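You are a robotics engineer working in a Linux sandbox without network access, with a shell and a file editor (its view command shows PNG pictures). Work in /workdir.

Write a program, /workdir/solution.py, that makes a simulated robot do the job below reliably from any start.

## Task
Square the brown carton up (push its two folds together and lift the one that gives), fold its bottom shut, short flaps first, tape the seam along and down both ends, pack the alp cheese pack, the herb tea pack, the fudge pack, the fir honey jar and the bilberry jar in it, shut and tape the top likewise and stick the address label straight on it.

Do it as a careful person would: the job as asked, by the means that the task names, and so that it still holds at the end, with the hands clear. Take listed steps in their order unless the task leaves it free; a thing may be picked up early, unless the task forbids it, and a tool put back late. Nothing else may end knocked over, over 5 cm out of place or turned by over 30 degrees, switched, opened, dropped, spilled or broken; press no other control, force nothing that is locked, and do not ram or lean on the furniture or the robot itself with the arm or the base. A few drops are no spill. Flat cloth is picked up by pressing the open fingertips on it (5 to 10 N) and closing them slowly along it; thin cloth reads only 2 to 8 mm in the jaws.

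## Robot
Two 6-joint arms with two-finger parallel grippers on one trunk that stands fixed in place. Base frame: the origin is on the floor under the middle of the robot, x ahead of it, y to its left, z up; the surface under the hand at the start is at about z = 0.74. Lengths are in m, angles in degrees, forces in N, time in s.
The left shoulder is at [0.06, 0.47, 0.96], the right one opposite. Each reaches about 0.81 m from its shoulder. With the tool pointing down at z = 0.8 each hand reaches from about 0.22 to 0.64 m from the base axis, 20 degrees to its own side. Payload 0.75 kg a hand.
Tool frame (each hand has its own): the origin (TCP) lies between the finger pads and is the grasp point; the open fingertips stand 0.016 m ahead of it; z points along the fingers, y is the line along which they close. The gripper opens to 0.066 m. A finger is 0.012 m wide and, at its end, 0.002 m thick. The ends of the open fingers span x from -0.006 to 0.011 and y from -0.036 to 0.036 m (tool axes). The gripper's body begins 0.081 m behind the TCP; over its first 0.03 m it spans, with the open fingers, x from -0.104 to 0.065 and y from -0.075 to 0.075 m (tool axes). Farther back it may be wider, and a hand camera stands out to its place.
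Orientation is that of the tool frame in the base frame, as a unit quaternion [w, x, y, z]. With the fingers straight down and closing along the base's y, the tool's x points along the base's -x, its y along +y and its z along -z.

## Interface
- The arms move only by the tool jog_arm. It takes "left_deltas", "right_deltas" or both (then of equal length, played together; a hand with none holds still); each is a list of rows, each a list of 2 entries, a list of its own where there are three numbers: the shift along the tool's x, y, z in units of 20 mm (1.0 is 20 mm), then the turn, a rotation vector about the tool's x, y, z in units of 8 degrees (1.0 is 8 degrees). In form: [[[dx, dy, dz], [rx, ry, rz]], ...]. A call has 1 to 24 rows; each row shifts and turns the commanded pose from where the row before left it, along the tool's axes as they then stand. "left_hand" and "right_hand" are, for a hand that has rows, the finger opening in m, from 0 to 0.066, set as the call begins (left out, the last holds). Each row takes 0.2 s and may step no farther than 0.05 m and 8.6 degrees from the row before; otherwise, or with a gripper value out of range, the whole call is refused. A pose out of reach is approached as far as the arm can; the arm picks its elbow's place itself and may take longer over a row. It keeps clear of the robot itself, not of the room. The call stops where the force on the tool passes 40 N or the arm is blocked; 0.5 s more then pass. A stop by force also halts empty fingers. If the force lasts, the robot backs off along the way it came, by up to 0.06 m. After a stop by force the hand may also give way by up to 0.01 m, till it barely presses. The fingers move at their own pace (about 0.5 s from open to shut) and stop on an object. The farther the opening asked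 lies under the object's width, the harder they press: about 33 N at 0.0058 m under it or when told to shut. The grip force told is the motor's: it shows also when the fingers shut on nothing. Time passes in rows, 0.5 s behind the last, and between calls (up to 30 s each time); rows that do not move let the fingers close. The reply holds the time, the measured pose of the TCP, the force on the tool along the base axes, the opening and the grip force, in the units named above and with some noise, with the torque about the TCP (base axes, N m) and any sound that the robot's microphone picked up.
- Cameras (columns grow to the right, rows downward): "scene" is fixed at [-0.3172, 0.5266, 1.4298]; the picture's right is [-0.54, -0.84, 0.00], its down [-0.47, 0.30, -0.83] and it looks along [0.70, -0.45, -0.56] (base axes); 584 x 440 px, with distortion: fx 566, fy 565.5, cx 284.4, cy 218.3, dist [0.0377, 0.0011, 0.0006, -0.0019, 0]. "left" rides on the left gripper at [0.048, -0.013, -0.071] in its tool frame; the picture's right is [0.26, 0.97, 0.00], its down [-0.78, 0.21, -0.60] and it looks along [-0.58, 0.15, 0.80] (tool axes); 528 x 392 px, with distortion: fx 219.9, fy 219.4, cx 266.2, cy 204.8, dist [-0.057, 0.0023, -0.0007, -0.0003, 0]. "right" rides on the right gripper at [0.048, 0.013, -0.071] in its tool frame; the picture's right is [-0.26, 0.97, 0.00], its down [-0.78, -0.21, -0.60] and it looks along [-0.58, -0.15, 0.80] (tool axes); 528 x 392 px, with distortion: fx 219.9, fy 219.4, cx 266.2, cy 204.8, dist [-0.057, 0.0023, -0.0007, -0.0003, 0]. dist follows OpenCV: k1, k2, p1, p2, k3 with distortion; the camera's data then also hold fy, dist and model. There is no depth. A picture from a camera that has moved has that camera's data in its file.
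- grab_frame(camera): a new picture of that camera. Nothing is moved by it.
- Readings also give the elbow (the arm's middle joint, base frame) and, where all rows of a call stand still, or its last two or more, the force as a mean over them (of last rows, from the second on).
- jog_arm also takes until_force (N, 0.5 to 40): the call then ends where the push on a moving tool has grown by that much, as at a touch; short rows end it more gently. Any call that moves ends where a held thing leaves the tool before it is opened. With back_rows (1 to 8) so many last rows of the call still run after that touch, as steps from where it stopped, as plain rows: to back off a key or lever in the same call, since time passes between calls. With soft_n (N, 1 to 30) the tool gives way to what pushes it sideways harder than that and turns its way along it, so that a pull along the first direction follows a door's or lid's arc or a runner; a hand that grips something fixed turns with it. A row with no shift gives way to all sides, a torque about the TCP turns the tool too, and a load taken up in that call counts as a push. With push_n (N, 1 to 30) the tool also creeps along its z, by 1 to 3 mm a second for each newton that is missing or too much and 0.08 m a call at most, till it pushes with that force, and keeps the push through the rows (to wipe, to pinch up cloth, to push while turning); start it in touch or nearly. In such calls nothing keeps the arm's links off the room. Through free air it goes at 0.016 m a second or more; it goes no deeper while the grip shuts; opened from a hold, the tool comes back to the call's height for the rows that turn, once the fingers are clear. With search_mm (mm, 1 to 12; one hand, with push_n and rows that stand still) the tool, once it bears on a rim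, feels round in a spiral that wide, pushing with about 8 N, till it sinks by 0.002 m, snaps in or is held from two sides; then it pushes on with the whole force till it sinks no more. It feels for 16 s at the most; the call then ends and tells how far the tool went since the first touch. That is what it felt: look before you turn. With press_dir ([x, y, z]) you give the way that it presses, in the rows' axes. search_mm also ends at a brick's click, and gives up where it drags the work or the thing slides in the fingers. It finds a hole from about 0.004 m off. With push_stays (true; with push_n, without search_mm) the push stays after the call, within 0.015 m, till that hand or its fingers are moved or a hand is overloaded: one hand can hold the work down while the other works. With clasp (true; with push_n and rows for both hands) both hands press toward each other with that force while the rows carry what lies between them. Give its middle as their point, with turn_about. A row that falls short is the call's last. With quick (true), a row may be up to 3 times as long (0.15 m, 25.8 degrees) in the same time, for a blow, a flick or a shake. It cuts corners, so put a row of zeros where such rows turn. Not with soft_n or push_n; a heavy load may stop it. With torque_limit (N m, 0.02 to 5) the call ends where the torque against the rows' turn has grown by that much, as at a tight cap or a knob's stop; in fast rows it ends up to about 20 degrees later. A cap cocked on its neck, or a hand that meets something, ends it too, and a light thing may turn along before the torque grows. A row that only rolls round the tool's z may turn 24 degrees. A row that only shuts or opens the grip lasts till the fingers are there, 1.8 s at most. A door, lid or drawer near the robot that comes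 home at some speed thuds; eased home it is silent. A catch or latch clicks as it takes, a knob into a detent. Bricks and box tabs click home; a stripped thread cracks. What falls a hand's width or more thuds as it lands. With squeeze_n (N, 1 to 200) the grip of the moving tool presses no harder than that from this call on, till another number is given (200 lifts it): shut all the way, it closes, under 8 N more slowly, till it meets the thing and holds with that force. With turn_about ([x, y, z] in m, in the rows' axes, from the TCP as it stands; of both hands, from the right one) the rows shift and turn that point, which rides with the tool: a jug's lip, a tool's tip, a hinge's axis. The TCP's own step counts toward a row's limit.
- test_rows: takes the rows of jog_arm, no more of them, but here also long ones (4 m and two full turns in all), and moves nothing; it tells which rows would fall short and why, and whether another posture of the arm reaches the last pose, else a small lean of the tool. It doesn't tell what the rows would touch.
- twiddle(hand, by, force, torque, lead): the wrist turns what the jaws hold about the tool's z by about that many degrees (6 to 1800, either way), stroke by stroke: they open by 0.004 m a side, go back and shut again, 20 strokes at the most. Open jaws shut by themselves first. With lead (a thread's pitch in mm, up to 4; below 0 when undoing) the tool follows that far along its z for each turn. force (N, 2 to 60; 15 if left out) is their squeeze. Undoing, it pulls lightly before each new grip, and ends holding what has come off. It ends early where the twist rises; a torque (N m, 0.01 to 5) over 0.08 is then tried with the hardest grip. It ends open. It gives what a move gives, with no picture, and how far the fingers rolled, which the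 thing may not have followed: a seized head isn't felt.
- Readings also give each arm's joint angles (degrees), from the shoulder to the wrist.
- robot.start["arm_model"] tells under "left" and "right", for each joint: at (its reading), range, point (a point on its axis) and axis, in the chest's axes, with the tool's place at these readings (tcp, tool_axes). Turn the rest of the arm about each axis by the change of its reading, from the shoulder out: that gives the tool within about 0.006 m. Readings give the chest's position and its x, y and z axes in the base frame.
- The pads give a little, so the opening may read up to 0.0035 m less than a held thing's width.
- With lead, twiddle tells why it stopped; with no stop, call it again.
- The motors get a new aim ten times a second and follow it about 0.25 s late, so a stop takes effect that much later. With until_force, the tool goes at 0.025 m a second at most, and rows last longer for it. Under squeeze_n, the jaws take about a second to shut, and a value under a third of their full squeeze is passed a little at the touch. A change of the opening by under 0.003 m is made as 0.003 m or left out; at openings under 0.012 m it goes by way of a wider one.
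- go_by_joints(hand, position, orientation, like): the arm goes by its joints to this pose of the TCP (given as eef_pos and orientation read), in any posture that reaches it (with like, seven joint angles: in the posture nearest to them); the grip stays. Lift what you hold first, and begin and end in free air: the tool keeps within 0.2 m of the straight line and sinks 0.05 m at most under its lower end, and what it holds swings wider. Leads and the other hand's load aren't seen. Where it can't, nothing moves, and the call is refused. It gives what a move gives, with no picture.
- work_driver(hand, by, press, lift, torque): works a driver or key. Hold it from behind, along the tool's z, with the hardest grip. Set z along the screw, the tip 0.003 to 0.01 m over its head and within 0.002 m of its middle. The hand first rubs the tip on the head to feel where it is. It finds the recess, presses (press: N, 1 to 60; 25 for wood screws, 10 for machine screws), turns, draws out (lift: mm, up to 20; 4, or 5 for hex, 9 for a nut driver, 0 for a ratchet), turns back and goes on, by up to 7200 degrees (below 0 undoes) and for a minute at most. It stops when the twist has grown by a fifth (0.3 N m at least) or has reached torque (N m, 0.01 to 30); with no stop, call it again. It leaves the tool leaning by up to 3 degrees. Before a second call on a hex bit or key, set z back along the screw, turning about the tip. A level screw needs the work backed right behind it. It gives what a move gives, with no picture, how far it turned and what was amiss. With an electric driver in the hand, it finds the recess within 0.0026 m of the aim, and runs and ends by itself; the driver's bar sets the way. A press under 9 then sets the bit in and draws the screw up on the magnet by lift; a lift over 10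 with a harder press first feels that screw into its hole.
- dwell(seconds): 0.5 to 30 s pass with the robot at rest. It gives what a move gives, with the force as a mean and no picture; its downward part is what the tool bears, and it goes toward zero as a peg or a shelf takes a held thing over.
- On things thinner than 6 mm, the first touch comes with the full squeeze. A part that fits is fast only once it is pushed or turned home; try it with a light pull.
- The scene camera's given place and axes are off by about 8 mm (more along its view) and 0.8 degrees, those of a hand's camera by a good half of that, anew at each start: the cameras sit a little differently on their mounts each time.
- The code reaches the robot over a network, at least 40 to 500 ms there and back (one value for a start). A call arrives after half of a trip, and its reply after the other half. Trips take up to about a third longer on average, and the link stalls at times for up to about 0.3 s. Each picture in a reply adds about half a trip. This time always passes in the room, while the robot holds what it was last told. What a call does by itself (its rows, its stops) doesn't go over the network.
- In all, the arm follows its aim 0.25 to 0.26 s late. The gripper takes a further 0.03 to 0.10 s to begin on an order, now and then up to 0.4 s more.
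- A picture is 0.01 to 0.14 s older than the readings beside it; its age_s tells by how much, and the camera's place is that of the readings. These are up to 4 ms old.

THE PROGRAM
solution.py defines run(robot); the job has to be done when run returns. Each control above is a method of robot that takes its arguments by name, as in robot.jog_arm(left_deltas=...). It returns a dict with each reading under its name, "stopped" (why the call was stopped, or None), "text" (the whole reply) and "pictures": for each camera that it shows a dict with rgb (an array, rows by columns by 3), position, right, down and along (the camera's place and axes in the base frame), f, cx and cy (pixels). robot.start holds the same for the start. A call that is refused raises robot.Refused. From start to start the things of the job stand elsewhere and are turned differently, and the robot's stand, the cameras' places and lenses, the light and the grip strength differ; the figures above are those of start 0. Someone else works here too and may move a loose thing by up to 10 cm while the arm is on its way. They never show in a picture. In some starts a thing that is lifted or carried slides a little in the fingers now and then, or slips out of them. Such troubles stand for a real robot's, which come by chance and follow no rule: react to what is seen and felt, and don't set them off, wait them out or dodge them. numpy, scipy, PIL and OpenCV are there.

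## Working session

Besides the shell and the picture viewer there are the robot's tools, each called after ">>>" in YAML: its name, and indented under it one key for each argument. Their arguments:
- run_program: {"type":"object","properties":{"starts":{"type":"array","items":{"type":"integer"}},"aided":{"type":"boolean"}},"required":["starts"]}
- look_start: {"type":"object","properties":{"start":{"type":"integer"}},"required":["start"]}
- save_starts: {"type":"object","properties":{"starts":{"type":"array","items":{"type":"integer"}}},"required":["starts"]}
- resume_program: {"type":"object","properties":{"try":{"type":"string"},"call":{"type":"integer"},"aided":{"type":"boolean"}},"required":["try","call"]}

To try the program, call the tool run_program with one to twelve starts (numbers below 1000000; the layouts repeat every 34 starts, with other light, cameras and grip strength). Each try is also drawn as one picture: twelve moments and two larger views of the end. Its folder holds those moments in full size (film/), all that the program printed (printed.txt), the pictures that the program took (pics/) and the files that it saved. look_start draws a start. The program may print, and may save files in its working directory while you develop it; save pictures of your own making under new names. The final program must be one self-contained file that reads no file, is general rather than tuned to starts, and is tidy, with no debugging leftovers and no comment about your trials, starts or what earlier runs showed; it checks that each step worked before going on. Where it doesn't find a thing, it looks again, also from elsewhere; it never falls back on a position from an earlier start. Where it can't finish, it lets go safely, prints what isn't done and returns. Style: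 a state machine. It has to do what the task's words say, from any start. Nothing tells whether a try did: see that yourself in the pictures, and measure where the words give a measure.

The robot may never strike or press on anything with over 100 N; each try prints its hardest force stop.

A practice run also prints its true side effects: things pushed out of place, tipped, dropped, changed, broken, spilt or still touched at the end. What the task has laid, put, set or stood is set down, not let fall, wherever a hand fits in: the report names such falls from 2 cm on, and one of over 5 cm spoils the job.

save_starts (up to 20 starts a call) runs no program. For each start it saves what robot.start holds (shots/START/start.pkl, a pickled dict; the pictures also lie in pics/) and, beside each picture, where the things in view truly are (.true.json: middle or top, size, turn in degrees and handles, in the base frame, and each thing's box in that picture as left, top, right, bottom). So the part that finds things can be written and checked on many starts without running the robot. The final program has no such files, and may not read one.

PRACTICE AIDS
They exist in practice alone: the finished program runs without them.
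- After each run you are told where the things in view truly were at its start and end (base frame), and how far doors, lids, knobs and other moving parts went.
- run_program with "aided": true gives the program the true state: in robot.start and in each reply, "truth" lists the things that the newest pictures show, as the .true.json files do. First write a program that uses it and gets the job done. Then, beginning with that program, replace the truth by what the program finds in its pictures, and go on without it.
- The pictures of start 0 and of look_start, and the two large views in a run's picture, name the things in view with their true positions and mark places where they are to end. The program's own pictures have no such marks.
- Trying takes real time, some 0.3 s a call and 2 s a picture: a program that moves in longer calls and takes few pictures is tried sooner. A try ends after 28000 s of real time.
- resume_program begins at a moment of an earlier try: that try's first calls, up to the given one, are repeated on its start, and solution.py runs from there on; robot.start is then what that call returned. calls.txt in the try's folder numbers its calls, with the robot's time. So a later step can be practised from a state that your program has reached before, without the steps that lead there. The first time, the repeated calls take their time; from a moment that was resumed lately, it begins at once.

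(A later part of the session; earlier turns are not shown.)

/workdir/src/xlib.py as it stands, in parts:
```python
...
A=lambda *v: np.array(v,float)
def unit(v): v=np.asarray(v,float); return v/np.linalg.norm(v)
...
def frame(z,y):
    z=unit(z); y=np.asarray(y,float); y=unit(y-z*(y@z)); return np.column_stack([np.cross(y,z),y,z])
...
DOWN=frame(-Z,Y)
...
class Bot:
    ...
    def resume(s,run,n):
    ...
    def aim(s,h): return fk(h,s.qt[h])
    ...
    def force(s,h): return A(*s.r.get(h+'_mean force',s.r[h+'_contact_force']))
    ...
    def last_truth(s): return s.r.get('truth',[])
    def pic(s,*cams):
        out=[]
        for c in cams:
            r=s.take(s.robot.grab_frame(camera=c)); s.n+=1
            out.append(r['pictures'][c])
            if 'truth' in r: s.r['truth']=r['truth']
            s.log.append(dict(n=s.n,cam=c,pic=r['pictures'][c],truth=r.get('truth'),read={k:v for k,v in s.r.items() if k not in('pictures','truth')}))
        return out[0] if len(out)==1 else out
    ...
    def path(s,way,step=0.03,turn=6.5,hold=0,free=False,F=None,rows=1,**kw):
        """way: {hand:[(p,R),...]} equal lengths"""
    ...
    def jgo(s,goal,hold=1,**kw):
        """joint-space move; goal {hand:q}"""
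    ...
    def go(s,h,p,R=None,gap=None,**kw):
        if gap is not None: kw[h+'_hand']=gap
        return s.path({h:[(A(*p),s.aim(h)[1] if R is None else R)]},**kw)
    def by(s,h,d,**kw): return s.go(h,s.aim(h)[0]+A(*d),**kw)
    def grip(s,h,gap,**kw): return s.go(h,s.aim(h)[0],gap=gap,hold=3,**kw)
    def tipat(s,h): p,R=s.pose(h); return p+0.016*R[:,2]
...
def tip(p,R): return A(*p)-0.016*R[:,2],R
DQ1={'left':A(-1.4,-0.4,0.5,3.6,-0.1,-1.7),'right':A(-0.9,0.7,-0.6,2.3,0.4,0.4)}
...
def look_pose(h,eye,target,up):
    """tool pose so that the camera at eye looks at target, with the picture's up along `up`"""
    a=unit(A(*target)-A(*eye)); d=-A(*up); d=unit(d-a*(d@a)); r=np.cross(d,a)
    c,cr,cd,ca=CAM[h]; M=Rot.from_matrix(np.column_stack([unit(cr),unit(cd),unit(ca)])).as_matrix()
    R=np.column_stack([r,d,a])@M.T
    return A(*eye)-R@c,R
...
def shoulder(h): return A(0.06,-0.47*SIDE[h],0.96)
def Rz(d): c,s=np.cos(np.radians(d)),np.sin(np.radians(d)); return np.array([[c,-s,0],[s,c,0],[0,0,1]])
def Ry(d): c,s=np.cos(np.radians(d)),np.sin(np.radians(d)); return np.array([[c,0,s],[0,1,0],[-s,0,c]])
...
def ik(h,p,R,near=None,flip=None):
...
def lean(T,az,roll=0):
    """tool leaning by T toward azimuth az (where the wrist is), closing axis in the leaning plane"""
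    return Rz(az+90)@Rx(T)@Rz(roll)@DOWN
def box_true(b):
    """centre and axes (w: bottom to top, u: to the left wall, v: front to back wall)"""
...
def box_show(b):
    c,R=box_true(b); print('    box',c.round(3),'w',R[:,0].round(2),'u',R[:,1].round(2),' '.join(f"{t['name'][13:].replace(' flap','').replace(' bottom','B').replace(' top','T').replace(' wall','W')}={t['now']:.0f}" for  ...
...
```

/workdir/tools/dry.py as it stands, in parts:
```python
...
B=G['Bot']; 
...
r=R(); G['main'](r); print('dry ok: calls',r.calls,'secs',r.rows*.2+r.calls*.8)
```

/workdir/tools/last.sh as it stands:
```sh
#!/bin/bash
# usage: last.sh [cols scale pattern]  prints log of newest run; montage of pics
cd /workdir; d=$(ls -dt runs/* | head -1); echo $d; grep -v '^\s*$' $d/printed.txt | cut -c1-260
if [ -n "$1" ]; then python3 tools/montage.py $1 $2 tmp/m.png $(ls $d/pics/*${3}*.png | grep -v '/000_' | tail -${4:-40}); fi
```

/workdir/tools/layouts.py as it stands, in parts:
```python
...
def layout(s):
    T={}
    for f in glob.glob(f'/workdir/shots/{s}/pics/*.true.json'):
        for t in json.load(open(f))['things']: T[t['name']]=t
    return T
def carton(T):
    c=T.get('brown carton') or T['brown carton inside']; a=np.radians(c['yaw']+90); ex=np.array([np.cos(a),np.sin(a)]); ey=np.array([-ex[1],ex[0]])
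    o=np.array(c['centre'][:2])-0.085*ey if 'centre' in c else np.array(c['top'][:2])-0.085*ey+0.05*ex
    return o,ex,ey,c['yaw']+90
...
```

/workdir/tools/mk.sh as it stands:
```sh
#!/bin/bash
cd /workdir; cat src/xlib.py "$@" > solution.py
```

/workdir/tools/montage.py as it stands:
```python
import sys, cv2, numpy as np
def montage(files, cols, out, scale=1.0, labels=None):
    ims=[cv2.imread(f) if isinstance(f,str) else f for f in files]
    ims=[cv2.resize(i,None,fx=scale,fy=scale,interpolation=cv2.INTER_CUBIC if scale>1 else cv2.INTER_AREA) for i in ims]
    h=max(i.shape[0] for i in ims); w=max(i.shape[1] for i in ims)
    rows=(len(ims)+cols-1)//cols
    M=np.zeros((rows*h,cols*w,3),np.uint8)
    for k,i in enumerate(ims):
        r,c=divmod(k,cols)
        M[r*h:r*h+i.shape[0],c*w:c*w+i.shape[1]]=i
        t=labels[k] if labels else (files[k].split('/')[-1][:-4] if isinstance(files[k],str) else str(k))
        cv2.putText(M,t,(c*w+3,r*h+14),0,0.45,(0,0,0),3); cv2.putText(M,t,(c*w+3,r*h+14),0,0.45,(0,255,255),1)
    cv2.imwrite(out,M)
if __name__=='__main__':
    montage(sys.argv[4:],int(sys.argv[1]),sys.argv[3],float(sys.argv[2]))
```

```bash
cd /workdir; cat > tmp/lab.py <<'EOF'
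import sys; sys.path[:0]=['src','tools']
from xlib import *; from layouts import *
def tool(az,pitch,sg=1): return Rz(az)@Ry(pitch)@frame(X,sg*Z)
for s in range(34):
    T=layout(s); t=T.get('address label')
    if not t:
        f=T.get('label feeder'); print(s,'no label',f and f['centre']); continue
    c=A(*t['centre']); az=t['yaw']+90; e=c-0.045*Rz(az)@X
    o=''
    for rel in(-90,-60,-30,0,30,60,90):
        ps=[]
        for pitch in(15,25,35,45,55,65):
            ok=False
            for sg in(1,-1):
                R=tool(az+rel,pitch,sg); good=True
                for back in(0,0.03):
                    p,R=tip(e-back*Rz(az+rel)@X,R); q,m=ik('right',p,R,flip=0); w=p-0.2*R[:,2]
                    low=[p+R@A(x,y,z) for x,y,z in((0,.075,-.09),(0,-.075,-.09),(.1,.025,-.12),(-.1,-.025,-.12),(.1,-.025,-.12),(-.1,.025,-.12))]
                    good&=m>3 and q[4]>10 and not any(l[0]<0.19 and l[2]<0.845 and l[1]>-0.6 for l in low) and np.hypot(*(w-shoulder('right'))[:2])>0.13
                ok|=good
            ps.append(str(pitch//10) if ok else '.')
        o+=' '+''.join(ps)
    g=T.get('red tape gun')
    print(f'{s:2d}',e[:2].round(2),f'{az:4.0f}',o, g and np.round(g['centre'][:2],2))
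EOF
python3 tmp/lab.py
```

```text
 0 [ 0.44 -0.6 ]   22  123456 123456 1234.6 123456 123456 123456 ..3456 None
 1 [ 0.35 -0.45]    0  123456 .23456 .23456 ....5. .23456 .23456 123456 None
 2 [ 0.34 -0.47]   31  .23456 .23456 ...... .23456 .23456 123456 123456 None
 3 [ 0.4  -0.55]    0  123456 123456 123456 .23456 123456 123456 123456 None
 4 [ 0.23 -0.46]  -31  123456 .23456 ....56 ...... ...... ...... ....56 None
 5 [ 0.3 -0.4]    0  123456 .23456 ....56 .....6 .....6 .23456 123456 None
 6 [ 0.37 -0.54]    7  123456 .23456 ...456 ..3456 .23456 123456 123456 None
 7 [ 0.21 -0.41]   -9  .23456 ....56 ....56 ...... ...... ...... ....56 [ 0.43 -0.26]
 8 [ 0.25 -0.58]   18  .23456 ...... ...... .23456 123456 123456 123456 [ 0.47 -0.38]
 9 [ 0.35 -0.55]    0  123456 .23456 ...456 ...456 .23456 123456 123456 None
10 [ 0.4  -0.55]    0  123456 123456 123456 .23456 123456 123456 123456 None
11 [ 0.42 -0.5 ]  -10  123456 123456 123456 .234.6 123456 123456 123456 None
12 [ 0.4  -0.57]   33  123456 .23456 123456 123456 123456 123456 .23456 None
13 [ 0.26 -0.54]   13  .23456 ...... ...... .....6 .23456 123456 123456 None
14 [ 0.35 -0.35]    0  123456 .23456 .23456 .2.456 ...45. .23456 123456 [ 0.43 -0.19]
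15 [ 0.35 -0.45]    0  123456 .23456 .23456 ....5. .23456 .23456 123456 None
16 [ 0.51 -0.51]   -6  123456 123456 123456 .....6 123456 123456 123456 None
17 [ 0.42 -0.49]  -20  123456 123456 123456 123456 123456 123456 123456 None
18 [ 0.37 -0.45]    5  123456 .23456 .23456 ...... .23456 123456 123456 [ 0.51 -0.28]
19 [ 0.48 -0.35]  -20  ..3456 123456 123456 123456 1234.6 123456 123456 None
20 [ 0.37 -0.38]    9  123456 .23456 .23456 ...45. .23456 123456 123456 [ 0.41 -0.17]
21 [ 0.39 -0.52]    0  123456 123456 123456 ..3456 123456 123456 123456 None
22 [ 0.26 -0.43]   11  .23456 ....56 ...... ...... ...... .23456 .23456 None
23 [ 0.35 -0.45]    0  123456 .23456 .23456 ....5. .23456 .23456 123456 None
24 [ 0.44 -0.49]    2  123456 123456 123456 1234.6 123456 123456 123456 None
25 [ 0.35 -0.4 ]    0  123456 .23456 .23456 ....56 ...456 .23456 123456 [ 0.43 -0.24]
26 [ 0.35 -0.56]  -24  123456 123456 .23456 ....5. .23456 .23456 123456 None
27 [ 0.28 -0.55]   -4  .23456 .23456 ...... ...... .23456 123456 123456 None
28 [ 0.31 -0.37]    2  123456 .23456 ....56 ....56 .....6 .23456 123456 None
29 [ 0.4  -0.55]    0  123456 123456 123456 .23456 123456 123456 123456 None
30 [ 0.3 -0.5]    0  123456 .23456 .....6 ...... ....56 .23456 123456 None
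31 [ 0.52 -0.57]   10  123456 123456 1234.6 123456 123456 123456 ..3456 None
32 [ 0.4 -0.4]    0  123456 123456 123456 .23456 123456 123456 123456 [ 0.48 -0.24]
33 [ 0.27 -0.45]   -4  .23456 .23456 ....56 ...... ...... ....56 .23456 None
```

```bash
cd /workdir; cat > exp/e24.py <<'EOF'
def lab(b,tag):
    t=[t for t in b.last_truth() if t['name']=='address label']
    print(tag,b.n,[[v for k,v in x.items() if k not in('name','box')] for x in t],'tip',b.tipat('right').round(3),b.force('right').round(),b.r['right_finger_gap'],b.r.get('heard'))
def main(robot):
    b=Bot(robot,DQ1).resume('034_start1',214)
    def tool(az,pitch,sg=1): return Rz(az)@Ry(pitch)@frame(X,sg*Z)
    e=A(0.347,-0.431,0.815); az=-65; d0=Rz(az)@X
    R=max((tool(az,35,s) for s in(1,-1)),key=lambda R:-abs(ik('right',*tip(e,R),flip=0)[0][5]))
    b.jgo({'right':ik('right',A(0.3,-0.4,1.05),DOWN,flip=0)[0]})
    q,m=ik('right',*tip(e-0.03*d0+0.1*Z,R),flip=0); print(q,m)
    b.jgo({'right':q},right_hand=0.03); b.go('right',*tip(e-0.035*d0,R),hold=1); b.pic('right'); lab(b,'pre')
    b.go('right',*tip(e,R),step=0.008,hold=1); b.pic('right'); lab(b,'in')
    b.grip('right',0); b.pic('right'); lab(b,'shut'); b.lax=1
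    for d in((0,0,0.01),(0.003,0,0.025),(0.01,0,0.045),(0.025,0,0.07),(0.04,0,0.1),(0.04,0,0.16)):
        b.go('right',*tip(e+A(*d),R),step=0.006,hold=1); b.pic('right'); lab(b,d)
    b.pic('scene')
EOF
tools/mk.sh exp/e24.py; V=1 python3 tools/dry.py 034_start1 214 | cut -c1-150 | sed -n '1p;$p'
```

```text
[ 48.6263   5.9702 129.3294 -49.6849  79.818   49.0992] 46.18198813851535
dry ok: calls 11 secs 24.400000000000002
```

>>> resume_program:
  try: "034_start1"
  call: 214
  aided: true

```text
start 1: the program ran to its end; ended at 446 s after 21 calls; force stops 0; side effects: w label is still touched; picture: runs/042_start1/film.png
truly, at the start (base frame, m): brown carton middle [0.418, 0.085, 0.742], turned -90.0 degrees; alp cheese pack middle [0.353, 0.302, 0.761], turned 19.0 degrees; brown carton inside top [0.368, 0.085, 0.828], turned -90.0 degrees; herb tea pack middle [0.52, 0.42, 0.762], turned -135.0 degrees; fudge pack middle [0.486, 0.273, 0.756], turned 155.0 degrees; fir honey jar middle [0.382, 0.494, 0.764], turned -117.0 degrees; bilberry jar middle [0.268, 0.436, 0.764], turned 41.0 degrees; address label middle [0.393, -0.45, 0.815], turned -90.0 degrees; brown carton back bottom flap middle [0.319, -0.085, 0.752], turned to 0.0 degrees (shut 90.0, open 0.0); brown carton back wall middle [0.418, -0.085, 0.752], turned to 178.0 degrees (shut 90.0, open 0.0); brown carton front bottom flap middle [0.319, 0.085, 0.742], turned to 0.0 degrees (shut 90.0, open 0.0); brown carton left bottom flap middle [0.323, 0.12, 0.749], turned to 0.0 degrees (shut 90.0, open 0.0); brown carton left wall middle [0.418, 0.12, 0.749], turned to 2.0 degrees (shut 90.0, open 0.0); brown carton back top flap middle [0.517, -0.085, 0.752], turned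 to 0.0 degrees (shut 90.0, open 0.0); brown carton front top flap middle [0.517, 0.085, 0.742], turned to 0.0 degrees (shut 90.0, open 0.0); brown carton left top flap middle [0.513, 0.12, 0.749], turned to 0.0 degrees (shut 90.0, open 0.0)
truly, at the end (base frame, m): alp cheese pack middle [0.347, 0.323, 0.761], turned -4.0 degrees; brown carton inside top [0.354, -0.069, 0.931], turned -23.0 degrees; herb tea pack middle [0.52, 0.42, 0.762], turned -135.0 degrees; fudge pack middle [0.486, 0.273, 0.756], turned 155.0 degrees; fir honey jar middle [0.382, 0.494, 0.764], turned -117.0 degrees; bilberry jar middle [0.268, 0.436, 0.764], turned 41.0 degrees; address label middle [0.423, -0.441, 0.946], turned -100.0 degrees; label feeder middle [0.419, -0.45, 0.777], turned -90.0 degrees; red tape gun middle [0.263, -0.513, 0.769], turned -105.0 degrees; brown carton front bottom flap middle [0.337, -0.109, 0.937], turned to 90.2 degrees (shut 90.0, open 0.0); brown carton back bottom flap middle [0.365, -0.026, 0.937], turned to 90.3 degrees (shut 90.0, open 0.0); brown carton left bottom flap middle [0.279, -0.035, 0.933], turned to 90.0 degrees (shut 90.0, open 0.0); brown carton left wall middle [0.239, -0.02, 0.881], turned to 92.1 degrees (shut 90.0, open 0.0); brown carton back wall middle [0.382, 0.014, 0.881], turned to 87.9 degrees (shut 90.0, open 0.0)
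truly, parts that move: brown carton back bottom flap turns from 90 (shut) to 0 (open) degrees: 0 at the start, 0 to 90.3 on the way, 90.3 at the end; brown carton back wall turns from 90 (shut) to 0 (open) degrees: 178 at the start, 87.9 to 178 on the way, 87.9 at the end; brown carton front bottom flap turns from 90 (shut) to 0 (open) degrees: 0 at the start, 0 to 90.2 on the way, 90.2 at the end; brown carton left bottom flap turns from 90 (shut) to 0 (open) degrees: 0 at the start, 0 to 90 on the way, 90 at the end; brown carton left wall turns from 90 (shut) to 0 (open) degrees: 2 at the start, 2 to 92.1 on the way, 92.1 at the end; brown carton back top flap turns from 90 (shut) to 0 (open) degrees: 0 at the start, 0 to 1.1 on the way, 1.1 at the end; brown carton front top flap turns from 90 (shut) to 0 (open) degrees: 0 at the start, 0 to 0.6 on the way, 0.6 at the end; brown carton left top flap turns from 90 (shut) to 0 (open) degrees: 0 at the start, 0 to 0 on the way, 0 at the end
```

```bash
cd /workdir; tools/last.sh 4 0.75 '' 10
```

```text
runs/042_start1
[ 48.6263   5.9702 129.3294 -49.6849  79.818   49.0992] 46.18198813851535
pre 218 [[[0.393, -0.45, 0.815], [0.076, 0.114, 0.0], -90.0, 0, [0.814, 0.816]]] tip [ 0.332 -0.401  0.815] [-2. -2.  2.] 0.0299 None
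in 220 [[[0.393, -0.45, 0.815], [0.076, 0.114, 0.0], -90.0, 0, [0.814, 0.816]]] tip [ 0.348 -0.43   0.815] [ 2.  3. -3.] 0.0299 None
shut 222 [[[0.393, -0.45, 0.825], [0.076, 0.114, 0.0], -90.0, 0, [0.815, 0.835]]] tip [ 0.349 -0.431  0.82 ] [-0.  1.  5.] 0.0009 None
(0, 0, 0.01) 224 [[[0.391, -0.451, 0.828], [0.076, 0.114, 0.0], -90.0, 3, [0.815, 0.84]]] tip [ 0.347 -0.432  0.825] [ 3.  2. -3.] 0.0 None
(0.003, 0, 0.025) 226 [[[0.393, -0.451, 0.835], [0.076, 0.114, 0.0], -94.0, 18, [0.815, 0.856]]] tip [ 0.35  -0.432  0.841] [-1. -0. -3.] 0.0 None
(0.01, 0, 0.045) 228 [[[0.399, -0.447, 0.845], [0.076, 0.114, 0.0], -97.0, 32, [0.815, 0.875]]] tip [ 0.358 -0.43   0.86 ] [-1. -1. -3.] 0.0 None
(0.025, 0, 0.07) 230 [[[0.41, -0.44, 0.857], [0.076, 0.114, 0.0], -100.0, 45, [0.815, 0.9]]] tip [ 0.372 -0.43   0.885] [-1. -0. -3.] 0.0 None
(0.04, 0, 0.1) 232 [[[0.424, -0.439, 0.887], [0.076, 0.114, 0.0], -101.0, 47, [0.843, 0.93]]] tip [ 0.387 -0.429  0.915] [-1.  0. -3.] 0.0 None
(0.04, 0, 0.16) 234 [[[0.423, -0.441, 0.946], [0.076, 0.114, 0.0], -100.0, 47, [0.902, 0.989]]] tip [ 0.386 -0.431  0.975] [ 0. -1. -4.] 0.0 None
```

View /workdir/tmp/m.png

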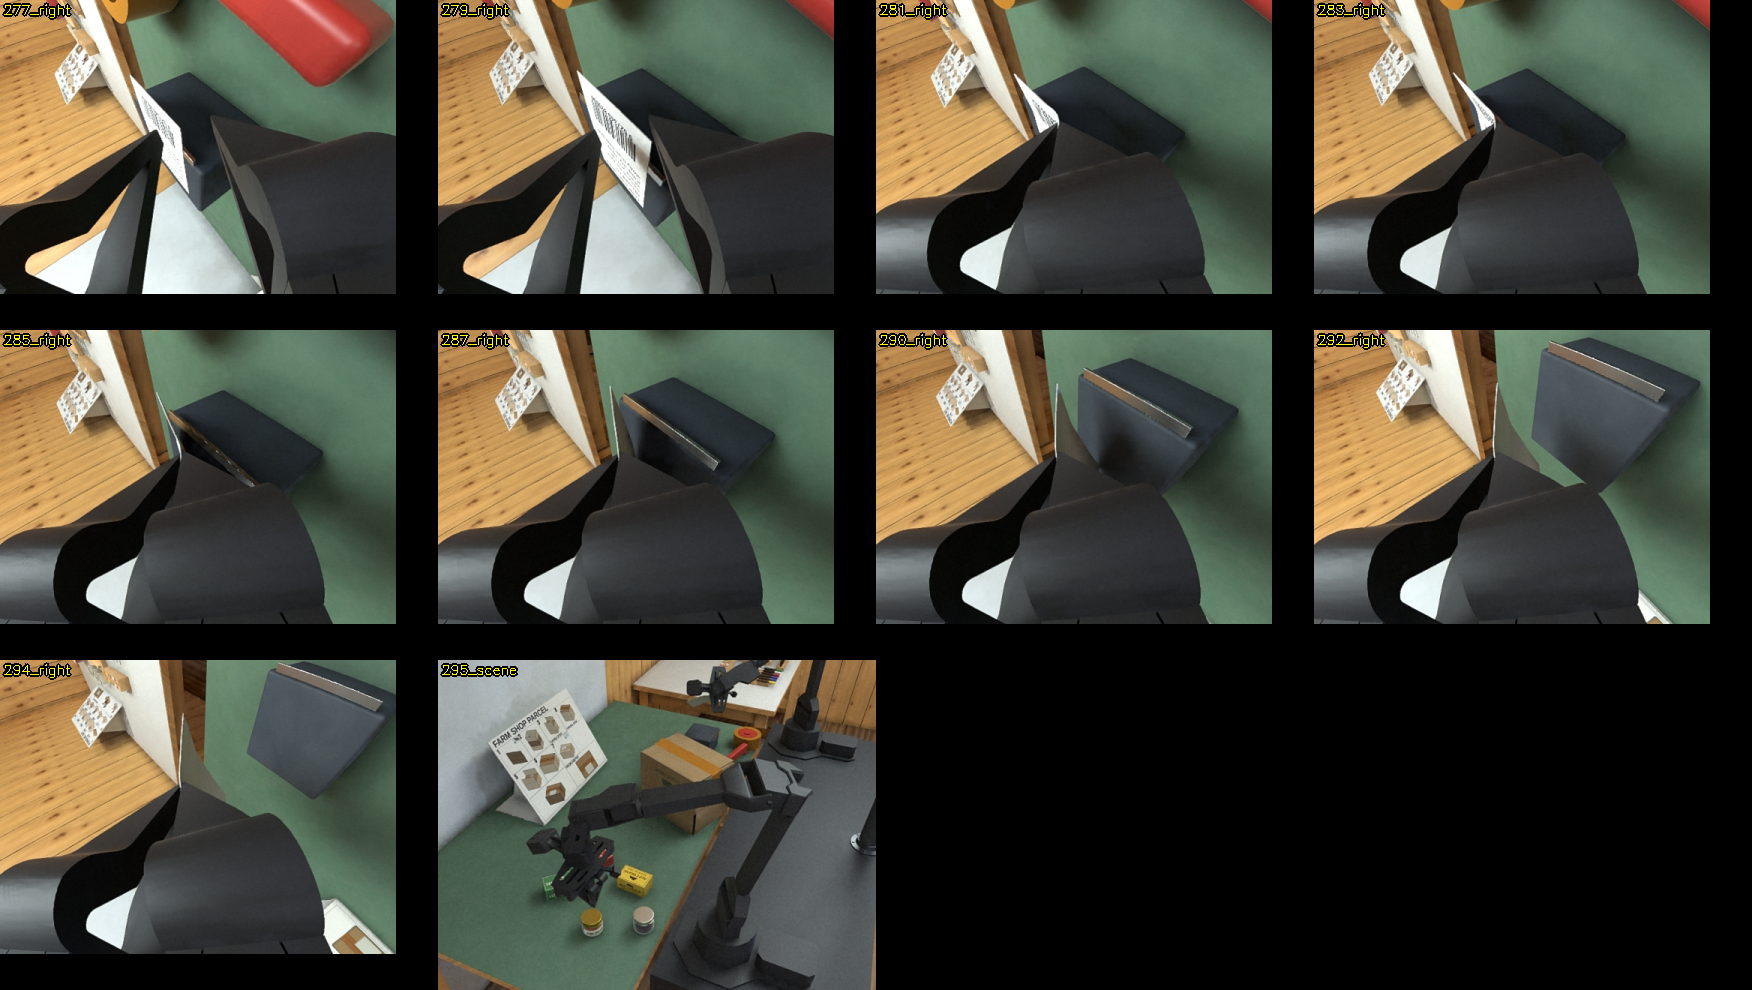

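```bash
cd /workdir; cat > exp/e25.py <<'EOF'
def lab(b,tag):
    t=[t for t in b.last_truth() if t['name']=='address label']
    print(tag,b.n,[[v for k,v in x.items() if k not in('name','box','size')] for x in t],'tip',b.tipat('right').round(3),b.force('right').round(),b.force('left').round(),b.r['right_finger_gap'],b.r.get('heard'))
def main(robot):
    b=Bot(robot,DQ1).resume('042_start1',235); b.pic('scene'); c,B=box_true(b); box_show(b)
    u=unit(B[:,1]*A(1,1,0)); l=np.cross(Z,u); azu=np.degrees(np.arctan2(u[1],u[0])); c=A(c[0],c[1],0.941); print(azu)
    sg=np.sign(b.aim('right')[1][2,1])
    def tool(az,pitch): return Rz(az)@Ry(pitch)@frame(X,sg*Z)
    m=c+0.04*l; e=m-0.046*u+0.019*l; R=tool(azu-65,20); print('want',m)
    q,mm=ik('right',*tip(e+0.09*Z,R),b.qt['right']); print(q,mm,b.qt['right'])
    b.by('right',0.08*Z)
    ql=ik('left',*look_pose('left',(0.27,0.08,1.09),m,-Z),flip=0); print(ql)
    b.jgo({'right':q,'left':ql[0]},left_hand=0.066); b.pic('left','scene'); lab(b,'above'); b.lax=1
    for z in(0.06,0.04,0.025,0.012,0.006):
        b.go('right',*tip(e+z*Z,R),step=0.006,hold=1); b.pic('left'); lab(b,z)
    RL=lean(35,90); p=m+0.035*u
    b.jgo({'left':ik('left',*tip(p+0.06*Z,RL),flip=0)[0]},left_hand=0); b.go('left',*tip(p+0.003*Z,RL),step=0.01,hold=2,F={'left':(0,0,-8)}); b.pic('scene'); lab(b,'pressed')
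    b.grip('right',0.012); b.pic('right'); lab(b,'open')
    for k in(0.015,0.03,0.06):
        b.go('right',*tip(e+0.008*Z-k*unit(R[:,2]*A(1,1,0)),R),step=0.005,hold=1); b.pic('right'); lab(b,k)
    b.go('right',*tip(e+0.05*Z-0.1*unit(R[:,2]*A(1,1,0)),R))
    b.go('left',*tip(p+0.06*Z,RL),F={'left':(0,0,0)}); b.jgo({'left':ql[0]},left_hand=0.066); b.pic('left','scene'); lab(b,'end')
EOF
tools/mk.sh exp/e25.py; V=1 python3 tools/dry.py 042_start1 235 | cut -c1-150 | sed -n '1,5p;$p'
```

```text
157.71391397286257
want [ 0.3355 -0.1044  0.941 ]
[ 21.7468   4.7648 115.0373 -99.2381 -64.1573 -24.2921] 40.84267573081047 [ 38.3231   1.4221 120.7016 -53.6716  81.6551  33.5994]
(array([ 61.9483,  19.1445,  70.0955,   2.2757,  74.9211, -23.6945]), np.float64(50.855543933899924))
above 241 [[[0.423, -0.441, 0.946], -100.0, 47, [0.903, 0.99]]] tip [ 0.366 -0.14   1.011] [ 0. -1. -4.] [ 2. -0.  0.] 0.0 None
0.06 262 [[[0.423, -0.441, 0.946], -100.0, 47, [0.903, 0.99]]] tip [ 0.371 -0.199  0.956] [ 0. -1. -4.] [ 2. -0.  0.] 0.0 NoneTraceback (most recent call last):
  File "/workdir/tools/dry.py", line 38, in <module>
    r=R(); G['main'](r); print('dry ok: calls',r.calls,'secs',r.rows*.2+r.calls*.8)
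           ~~~~~~~~~^^^
  File "/workdir/solution.py", line 263, in main
    b.go('left',*tip(p+0.06*Z,RL),F={'left':(0,0,0)}); b.jgo({'left':ql[0]},left_hand=0.066); b.pic('left','scene'); lab(b,'end')
    ~~~~^^^^^^^^^^^^^^^^^^^^^^^^^^^^^^^^^^^^^^^^^^^^^
  File "/workdir/solution.py", line 127, in go
    return s.path({h:[(A(*p),s.aim(h)[1] if R is None else R)]},**kw)
           ~~~~~~^^^^^^^^^^^^^^^^^^^^^^^^^^^^^^^^^^^^^^^^^^^^^^^^^^^^
  File "/workdir/solution.py", line 85, in path
    return s.play(Q,free,F=F,ramp=len(Q[hs[0]])-hold,**kw)
           ~~~~~~^^^^^^^^^^^^^^^^^^^^^^^^^^^^^^^^^^^^^^^^^
  File "/workdir/solution.py", line 98, in play
    s.take(s.robot.jog_arm(**args)); s.n+=1
           ~~~~~~~~~~~~~~~^^^^^^^^
  File "/workdir/tools/dry.py", line 18, in jog_arm
    assert np.linalg.norm(d)*.02<=0.05 and np.linalg.norm(w)*8<=8.6,(d,w)
           ^^^^^^^^^^^^^^^^^^^^^^^^^^^^^^^^^^^^^^^^^^^^^^^^^^^^^^^^
AssertionError: ([0.2211295700415493, 1.5898196069154868, -2.23280216231164], [-0.34206035612603164, 0.2006327441205191, 0.03828578676688255])
```

```bash
cd /workdir; sed -i "s/q,mm=ik('right',\*tip(e+0.09\*Z,R),b.qt\['right'\])/q,mm=ik('right',*tip(e+0.09*Z,R),flip=0)/; s/b.go('left',\*tip(p+0.06\*Z,RL),F={'left':(0,0,0)})/b.go('left',*tip(p+0.06*Z,RL),rows=6,F={'left':(0,0,0)})/" exp/e25.py; tools/mk.sh exp/e25.py; V=1 python3 tools/dry.py 042_start1 235 | cut -c1-150 | sed -n '3p;$p'
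```

```text
[ 21.7468   4.7648 115.0373  80.7619  64.1573 155.7079] 19.292069268202965 [ 38.3231   1.4221 120.7016 -53.6716  81.6551  33.5994]
dry ok: calls 17 secs 39.6
```

>>> resume_program:
  try: "042_start1"
  call: 235
  aided: true

```text
start 1: the program ran to its end; ended at 493 s after 32 calls; force stops 0; side effects: none; picture: runs/043_start1/film.png
truly, at the start (base frame, m): brown carton middle [0.418, 0.085, 0.742], turned -90.0 degrees; alp cheese pack middle [0.353, 0.302, 0.761], turned 19.0 degrees; brown carton inside top [0.368, 0.085, 0.828], turned -90.0 degrees; herb tea pack middle [0.52, 0.42, 0.762], turned -135.0 degrees; fudge pack middle [0.486, 0.273, 0.756], turned 155.0 degrees; fir honey jar middle [0.382, 0.494, 0.764], turned -117.0 degrees; bilberry jar middle [0.268, 0.436, 0.764], turned 41.0 degrees; address label middle [0.393, -0.45, 0.815], turned -90.0 degrees; brown carton back bottom flap middle [0.319, -0.085, 0.752], turned to 0.0 degrees (shut 90.0, open 0.0); brown carton back wall middle [0.418, -0.085, 0.752], turned to 178.0 degrees (shut 90.0, open 0.0); brown carton front bottom flap middle [0.319, 0.085, 0.742], turned to 0.0 degrees (shut 90.0, open 0.0); brown carton left bottom flap middle [0.323, 0.12, 0.749], turned to 0.0 degrees (shut 90.0, open 0.0); brown carton left wall middle [0.418, 0.12, 0.749], turned to 2.0 degrees (shut 90.0, open 0.0); brown carton back top flap middle [0.517, -0.085, 0.752], turned to 0.0 degrees (shut 90.0, open 0.0); brown carton front top flap middle [0.517, 0.085, 0.742], turned to 0.0 degrees (shut 90.0, open 0.0); brown carton left top flap middle [0.513, 0.12, 0.749], turned to 0.0 degrees (shut 90.0, open 0.0)
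truly, at the end (base frame, m): brown carton middle [0.32, -0.148, 0.881], turned -23.0 degrees; alp cheese pack middle [0.347, 0.323, 0.761], turned -4.0 degrees; brown carton inside top [0.354, -0.068, 0.931], turned -23.0 degrees; herb tea pack middle [0.52, 0.42, 0.762], turned -135.0 degrees; fudge pack middle [0.486, 0.273, 0.756], turned 155.0 degrees; fir honey jar middle [0.382, 0.494, 0.764], turned -117.0 degrees; bilberry jar middle [0.268, 0.436, 0.764], turned 41.0 degrees; address label middle [0.334, -0.109, 0.94], turned 66.0 degrees; brown carton left bottom flap middle [0.279, -0.035, 0.933], turned to 90.0 degrees (shut 90.0, open 0.0); brown carton back bottom flap middle [0.365, -0.025, 0.937], turned to 90.2 degrees (shut 90.0, open 0.0); brown carton front bottom flap middle [0.337, -0.108, 0.937], turned to 90.3 degrees (shut 90.0, open 0.0); brown carton left wall middle [0.238, -0.019, 0.881], turned to 92.1 degrees (shut 90.0, open 0.0); brown carton back wall middle [0.382, 0.014, 0.881], turned to 87.9 degrees (shut 90.0, open 0.0); brown carton right bottom flap middle [0.422, -0.099, 0.933], turned to 90.0 degrees (shut 90.0, open 0.0); brown carton right wall middle [0.463, -0.114, 0.881], turned to 92.1 degrees (shut 90.0, open 0.0); brown carton front top flap middle [0.32, -0.147, 0.783], turned to 1.0 degrees (shut 90.0, open 0.0)
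truly, parts that move: brown carton back bottom flap turns from 90 (shut) to 0 (open) degrees: 0 at the start, 0 to 90.3 on the way, 90.2 at the end; brown carton back wall turns from 90 (shut) to 0 (open) degrees: 178 at the start, 87.9 to 178 on the way, 87.9 at the end; brown carton front bottom flap turns from 90 (shut) to 0 (open) degrees: 0 at the start, 0 to 90.3 on the way, 90.3 at the end; brown carton left bottom flap turns from 90 (shut) to 0 (open) degrees: 0 at the start, 0 to 90 on the way, 90 at the end; brown carton left wall turns from 90 (shut) to 0 (open) degrees: 2 at the start, 2 to 92.1 on the way, 92.1 at the end; brown carton back top flap turns from 90 (shut) to 0 (open) degrees: 0 at the start, -0.3 to 0.3 on the way, -0.3 at the end; brown carton front top flap turns from 90 (shut) to 0 (open) degrees: 0 at the start, 0 to 2.2 on the way, 1 at the end; brown carton left top flap turns from 90 (shut) to 0 (open) degrees: 0 at the start, 0 to 0 on the way, 0 at the end
```

```bash
cd /workdir; tools/last.sh 5 0.7 '' 15
```

```text
runs/043_start1
    box [ 0.351 -0.069  0.881] w [ 0.   -0.01 -1.  ] u [-0.93  0.37 -0.  ] backB=90 frontB=90 rightB=90 rightW=92
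158.15315087236777
want [ 0.3361 -0.1059  0.941 ]
[ 21.4251   5.0642 114.6397  80.3896  64.8251 155.6955] 19.304543940545955 [ 38.3231   1.4221 120.7016 -53.6716  81.6551  33.5994]
(array([ 61.9381,  19.0278,  70.2634,   2.3127,  74.6481, -23.7089]), np.float64(50.97216078401715))
above 241 [[[0.333, -0.117, 1.004], 62.0, 35, [0.97, 1.037]]] tip [ 0.37  -0.142  1.028] [0. 0. 1.] [-2.  4. -2.] 0.0 None
0.06 243 [[[0.336, -0.116, 0.975], 62.0, 36, [0.941, 1.009]]] tip [ 0.373 -0.141  1.   ] [0. 1. 2.] [-2.  3. -0.] 0.0 None
0.04 245 [[[0.335, -0.111, 0.964], 63.0, 26, [0.939, 0.989]]] tip [ 0.373 -0.141  0.98 ] [-0.  0.  1.] [-2.  3. -0.] 0.0 None
0.025 247 [[[0.336, -0.108, 0.957], 63.0, 19, [0.939, 0.975]]] tip [ 0.373 -0.141  0.966] [0. 0. 2.] [-1.  3. -1.] 0.0 None
0.012 249 [[[0.336, -0.107, 0.951], 65.0, 10, [0.939, 0.963]]] tip [ 0.374 -0.141  0.953] [2. 0. 2.] [-1.  3. -0.] 0.0 None
0.006 251 [[[0.335, -0.107, 0.947], 65.0, 5, [0.939, 0.956]]] tip [ 0.373 -0.142  0.947] [2. 0. 1.] [-0.  2.  1.] 0.0 None
pressed 254 [[[0.334, -0.108, 0.946], 66.0, 0, [0.939, 0.953]]] tip [ 0.373 -0.143  0.943] [-2. -6.  2.] [-2.  6. 21.] 0.0 None
open 256 [[[0.334, -0.109, 0.944], 66.0, 0, [0.939, 0.949]]] tip [ 0.373 -0.142  0.945] [-2. -4.  6.] [-1.  4. 20.] 0.0112 None
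0.015 258 [[[0.333, -0.11, 0.944], 66.0, 0, [0.939, 0.949]]] tip [ 0.372 -0.155  0.949] [ 4.  4. -2.] [ 0.  0. 18.] 0.0121 None
0.03 260 [[[0.334, -0.11, 0.94], 66.0, 0, [0.939, 0.942]]] tip [ 0.374 -0.17   0.948] [ 4.  2. -1.] [-1.  2. 18.] 0.0121 None
0.06 262 [[[0.334, -0.11, 0.94], 66.0, 0, [0.938, 0.941]]] tip [ 0.375 -0.2    0.949] [ 4.  1. -1.] [-0.  1. 18.] 0.0121 None
end 267 [[[0.334, -0.109, 0.94], 66.0, 0, [0.939, 0.941]]] tip [ 0.378 -0.241  0.993] [-0.  0. -2.] [ 4. -5.  1.] 0.0121 None
```

View /workdir/tmp/m.png

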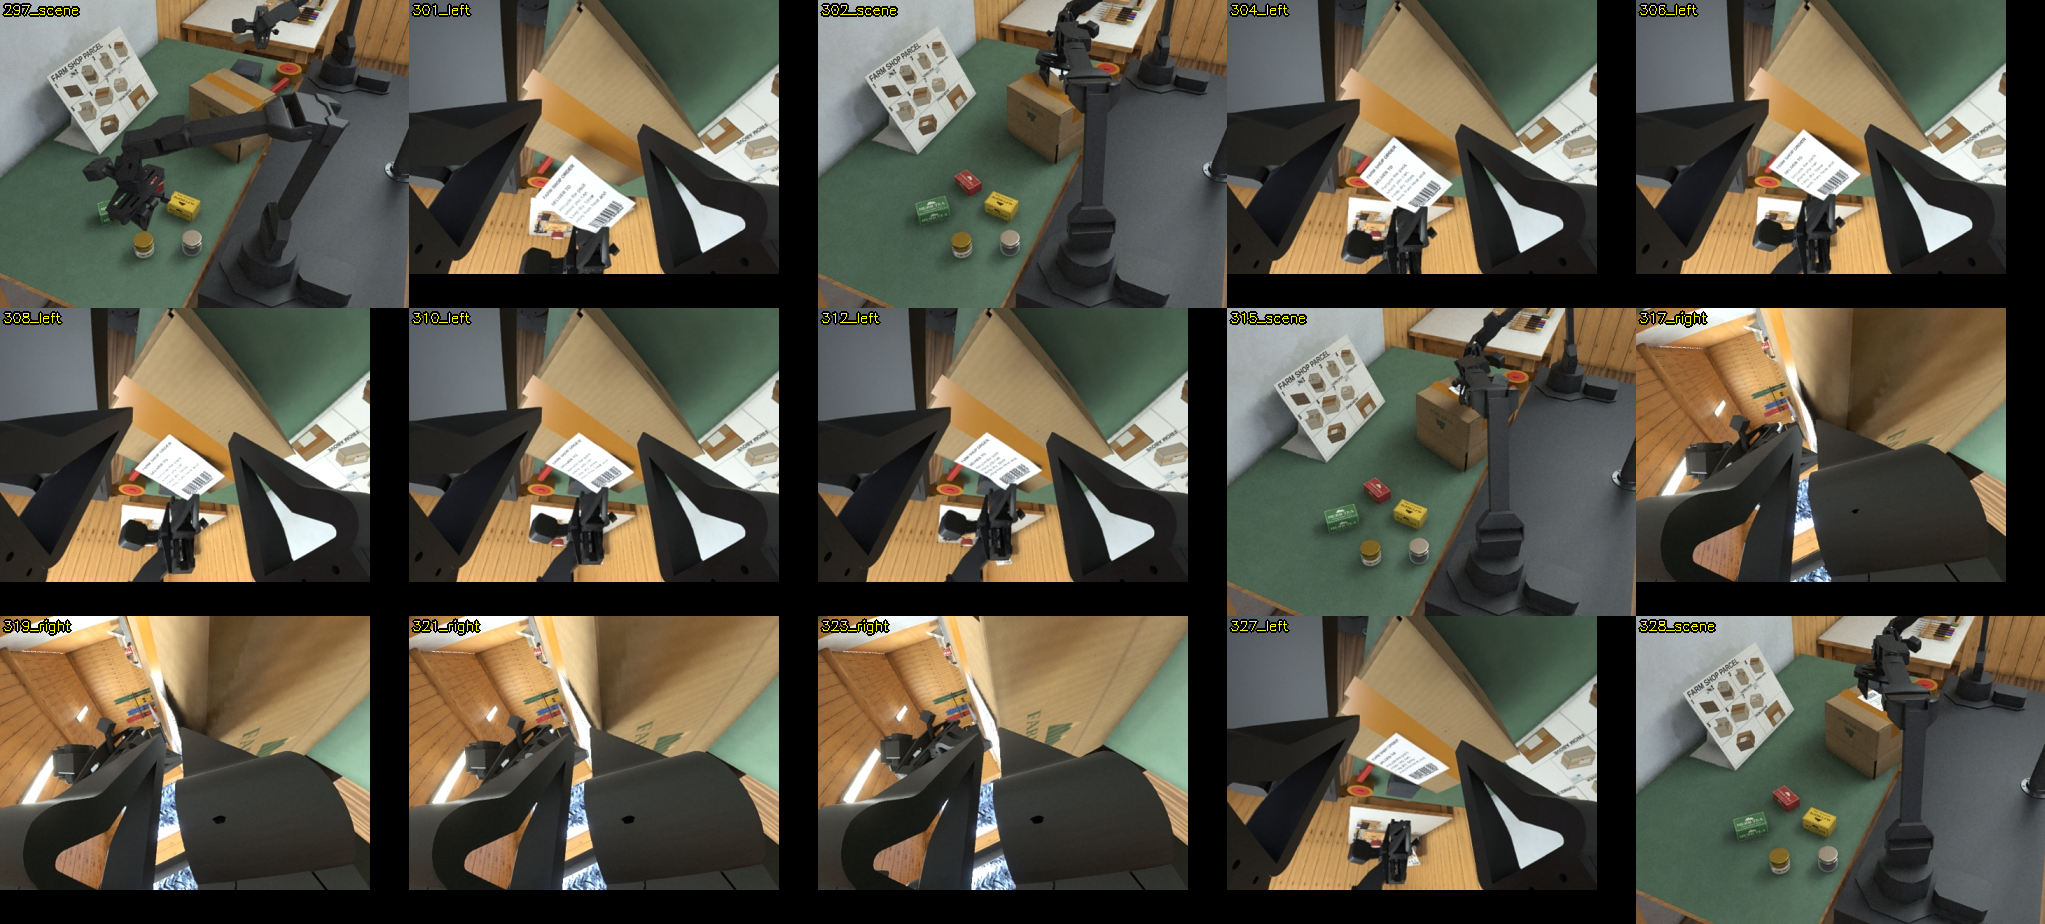

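```bash
cd /workdir; cat > tmp/lay.py <<'EOF'
import sys; sys.path[:0]=['src','tools']
import cv2
from xlib import *; from layouts import *
import v
S=210; W,H=int(1.3*S),int(0.75*S); out=np.full((H*5,W*7,3),255,np.uint8)
for s in range(34):
    T=layout(s); im=np.full((H,W,3),245,np.uint8)
    P=lambda p:(int((0.6-p[1])*S),int((0.82-p[0])*S))
    def rect(c,sx,sy,yaw,col,th=-1):
        pts=np.array([P(A(c[0],c[1],0)+Rz(yaw)@A(a*sx/2,b*sy/2,0)) for a,b in((1,1),(1,-1),(-1,-1),(-1,1))]); cv2.fillPoly(im,[pts],col) if th<0 else cv2.polylines(im,[pts],True,col)
    o,ex,ey,yaw=carton(T); rect(o,0.283,0.41,yaw,(120,170,210)); rect(o,0.111,0.41,yaw,(90,130,170),1)
    cv2.line(im,P((0.18,0.6)),P((0.18,-0.7)),(0,0,0))
    for n,col in zip(GOODS+['address label','label feeder'],[(0,200,230),(0,140,0),(0,0,200),(0,140,200),(130,130,130),(255,0,255),(60,40,40)]):
        t=T.get(n)
        if t: rect(t['centre'],t['size'][0],t['size'][1],t['yaw'],col,1 if 'feeder' in n else -1)
    t=T.get('red tape gun')
    if t: rect(t['centre'],t['size'][0],t['size'][1],t['yaw'],(0,0,255),1)
    for n in T:
        if 'leaf' in n or 'card' in n or 'sheet' in n: t=T[n]; rect(t['centre'],t['size'][0],t['size'][1],t['yaw'],(255,0,0),1)
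    cv2.putText(im,str(s),(2,14),0,0.5,(0,0,0)); cv2.rectangle(im,(0,0),(W-1,H-1),(0,0,0))
    out[s//7*H:s//7*H+H,s%7*W:s%7*W+W]=im
cv2.imwrite('tmp/m.png',out)
print(sorted({n for s in range(34) for n in layout(s) if 'carton' not in n}))
print({tuple(layout(s)[n]['foot_top_z']) for s in range(34) for n in('fudge pack','address label') if n in layout(s)})
EOF
python3 tmp/lay.py; python3 tools/montage.py 4 0.8 tmp/m2.png $(for s in 2 4 7 8 12 13 16 19 22 27 28 31; do echo shots/$s/pics/000_scene.png; done)
```

```text
['address label', 'alp cheese pack', 'bilberry jar', 'fir honey jar', 'fudge pack', 'herb tea pack', 'label feeder', 'leaflet', 'red tape gun']
{(0.74, 0.772), (0.814, 0.816)}
```

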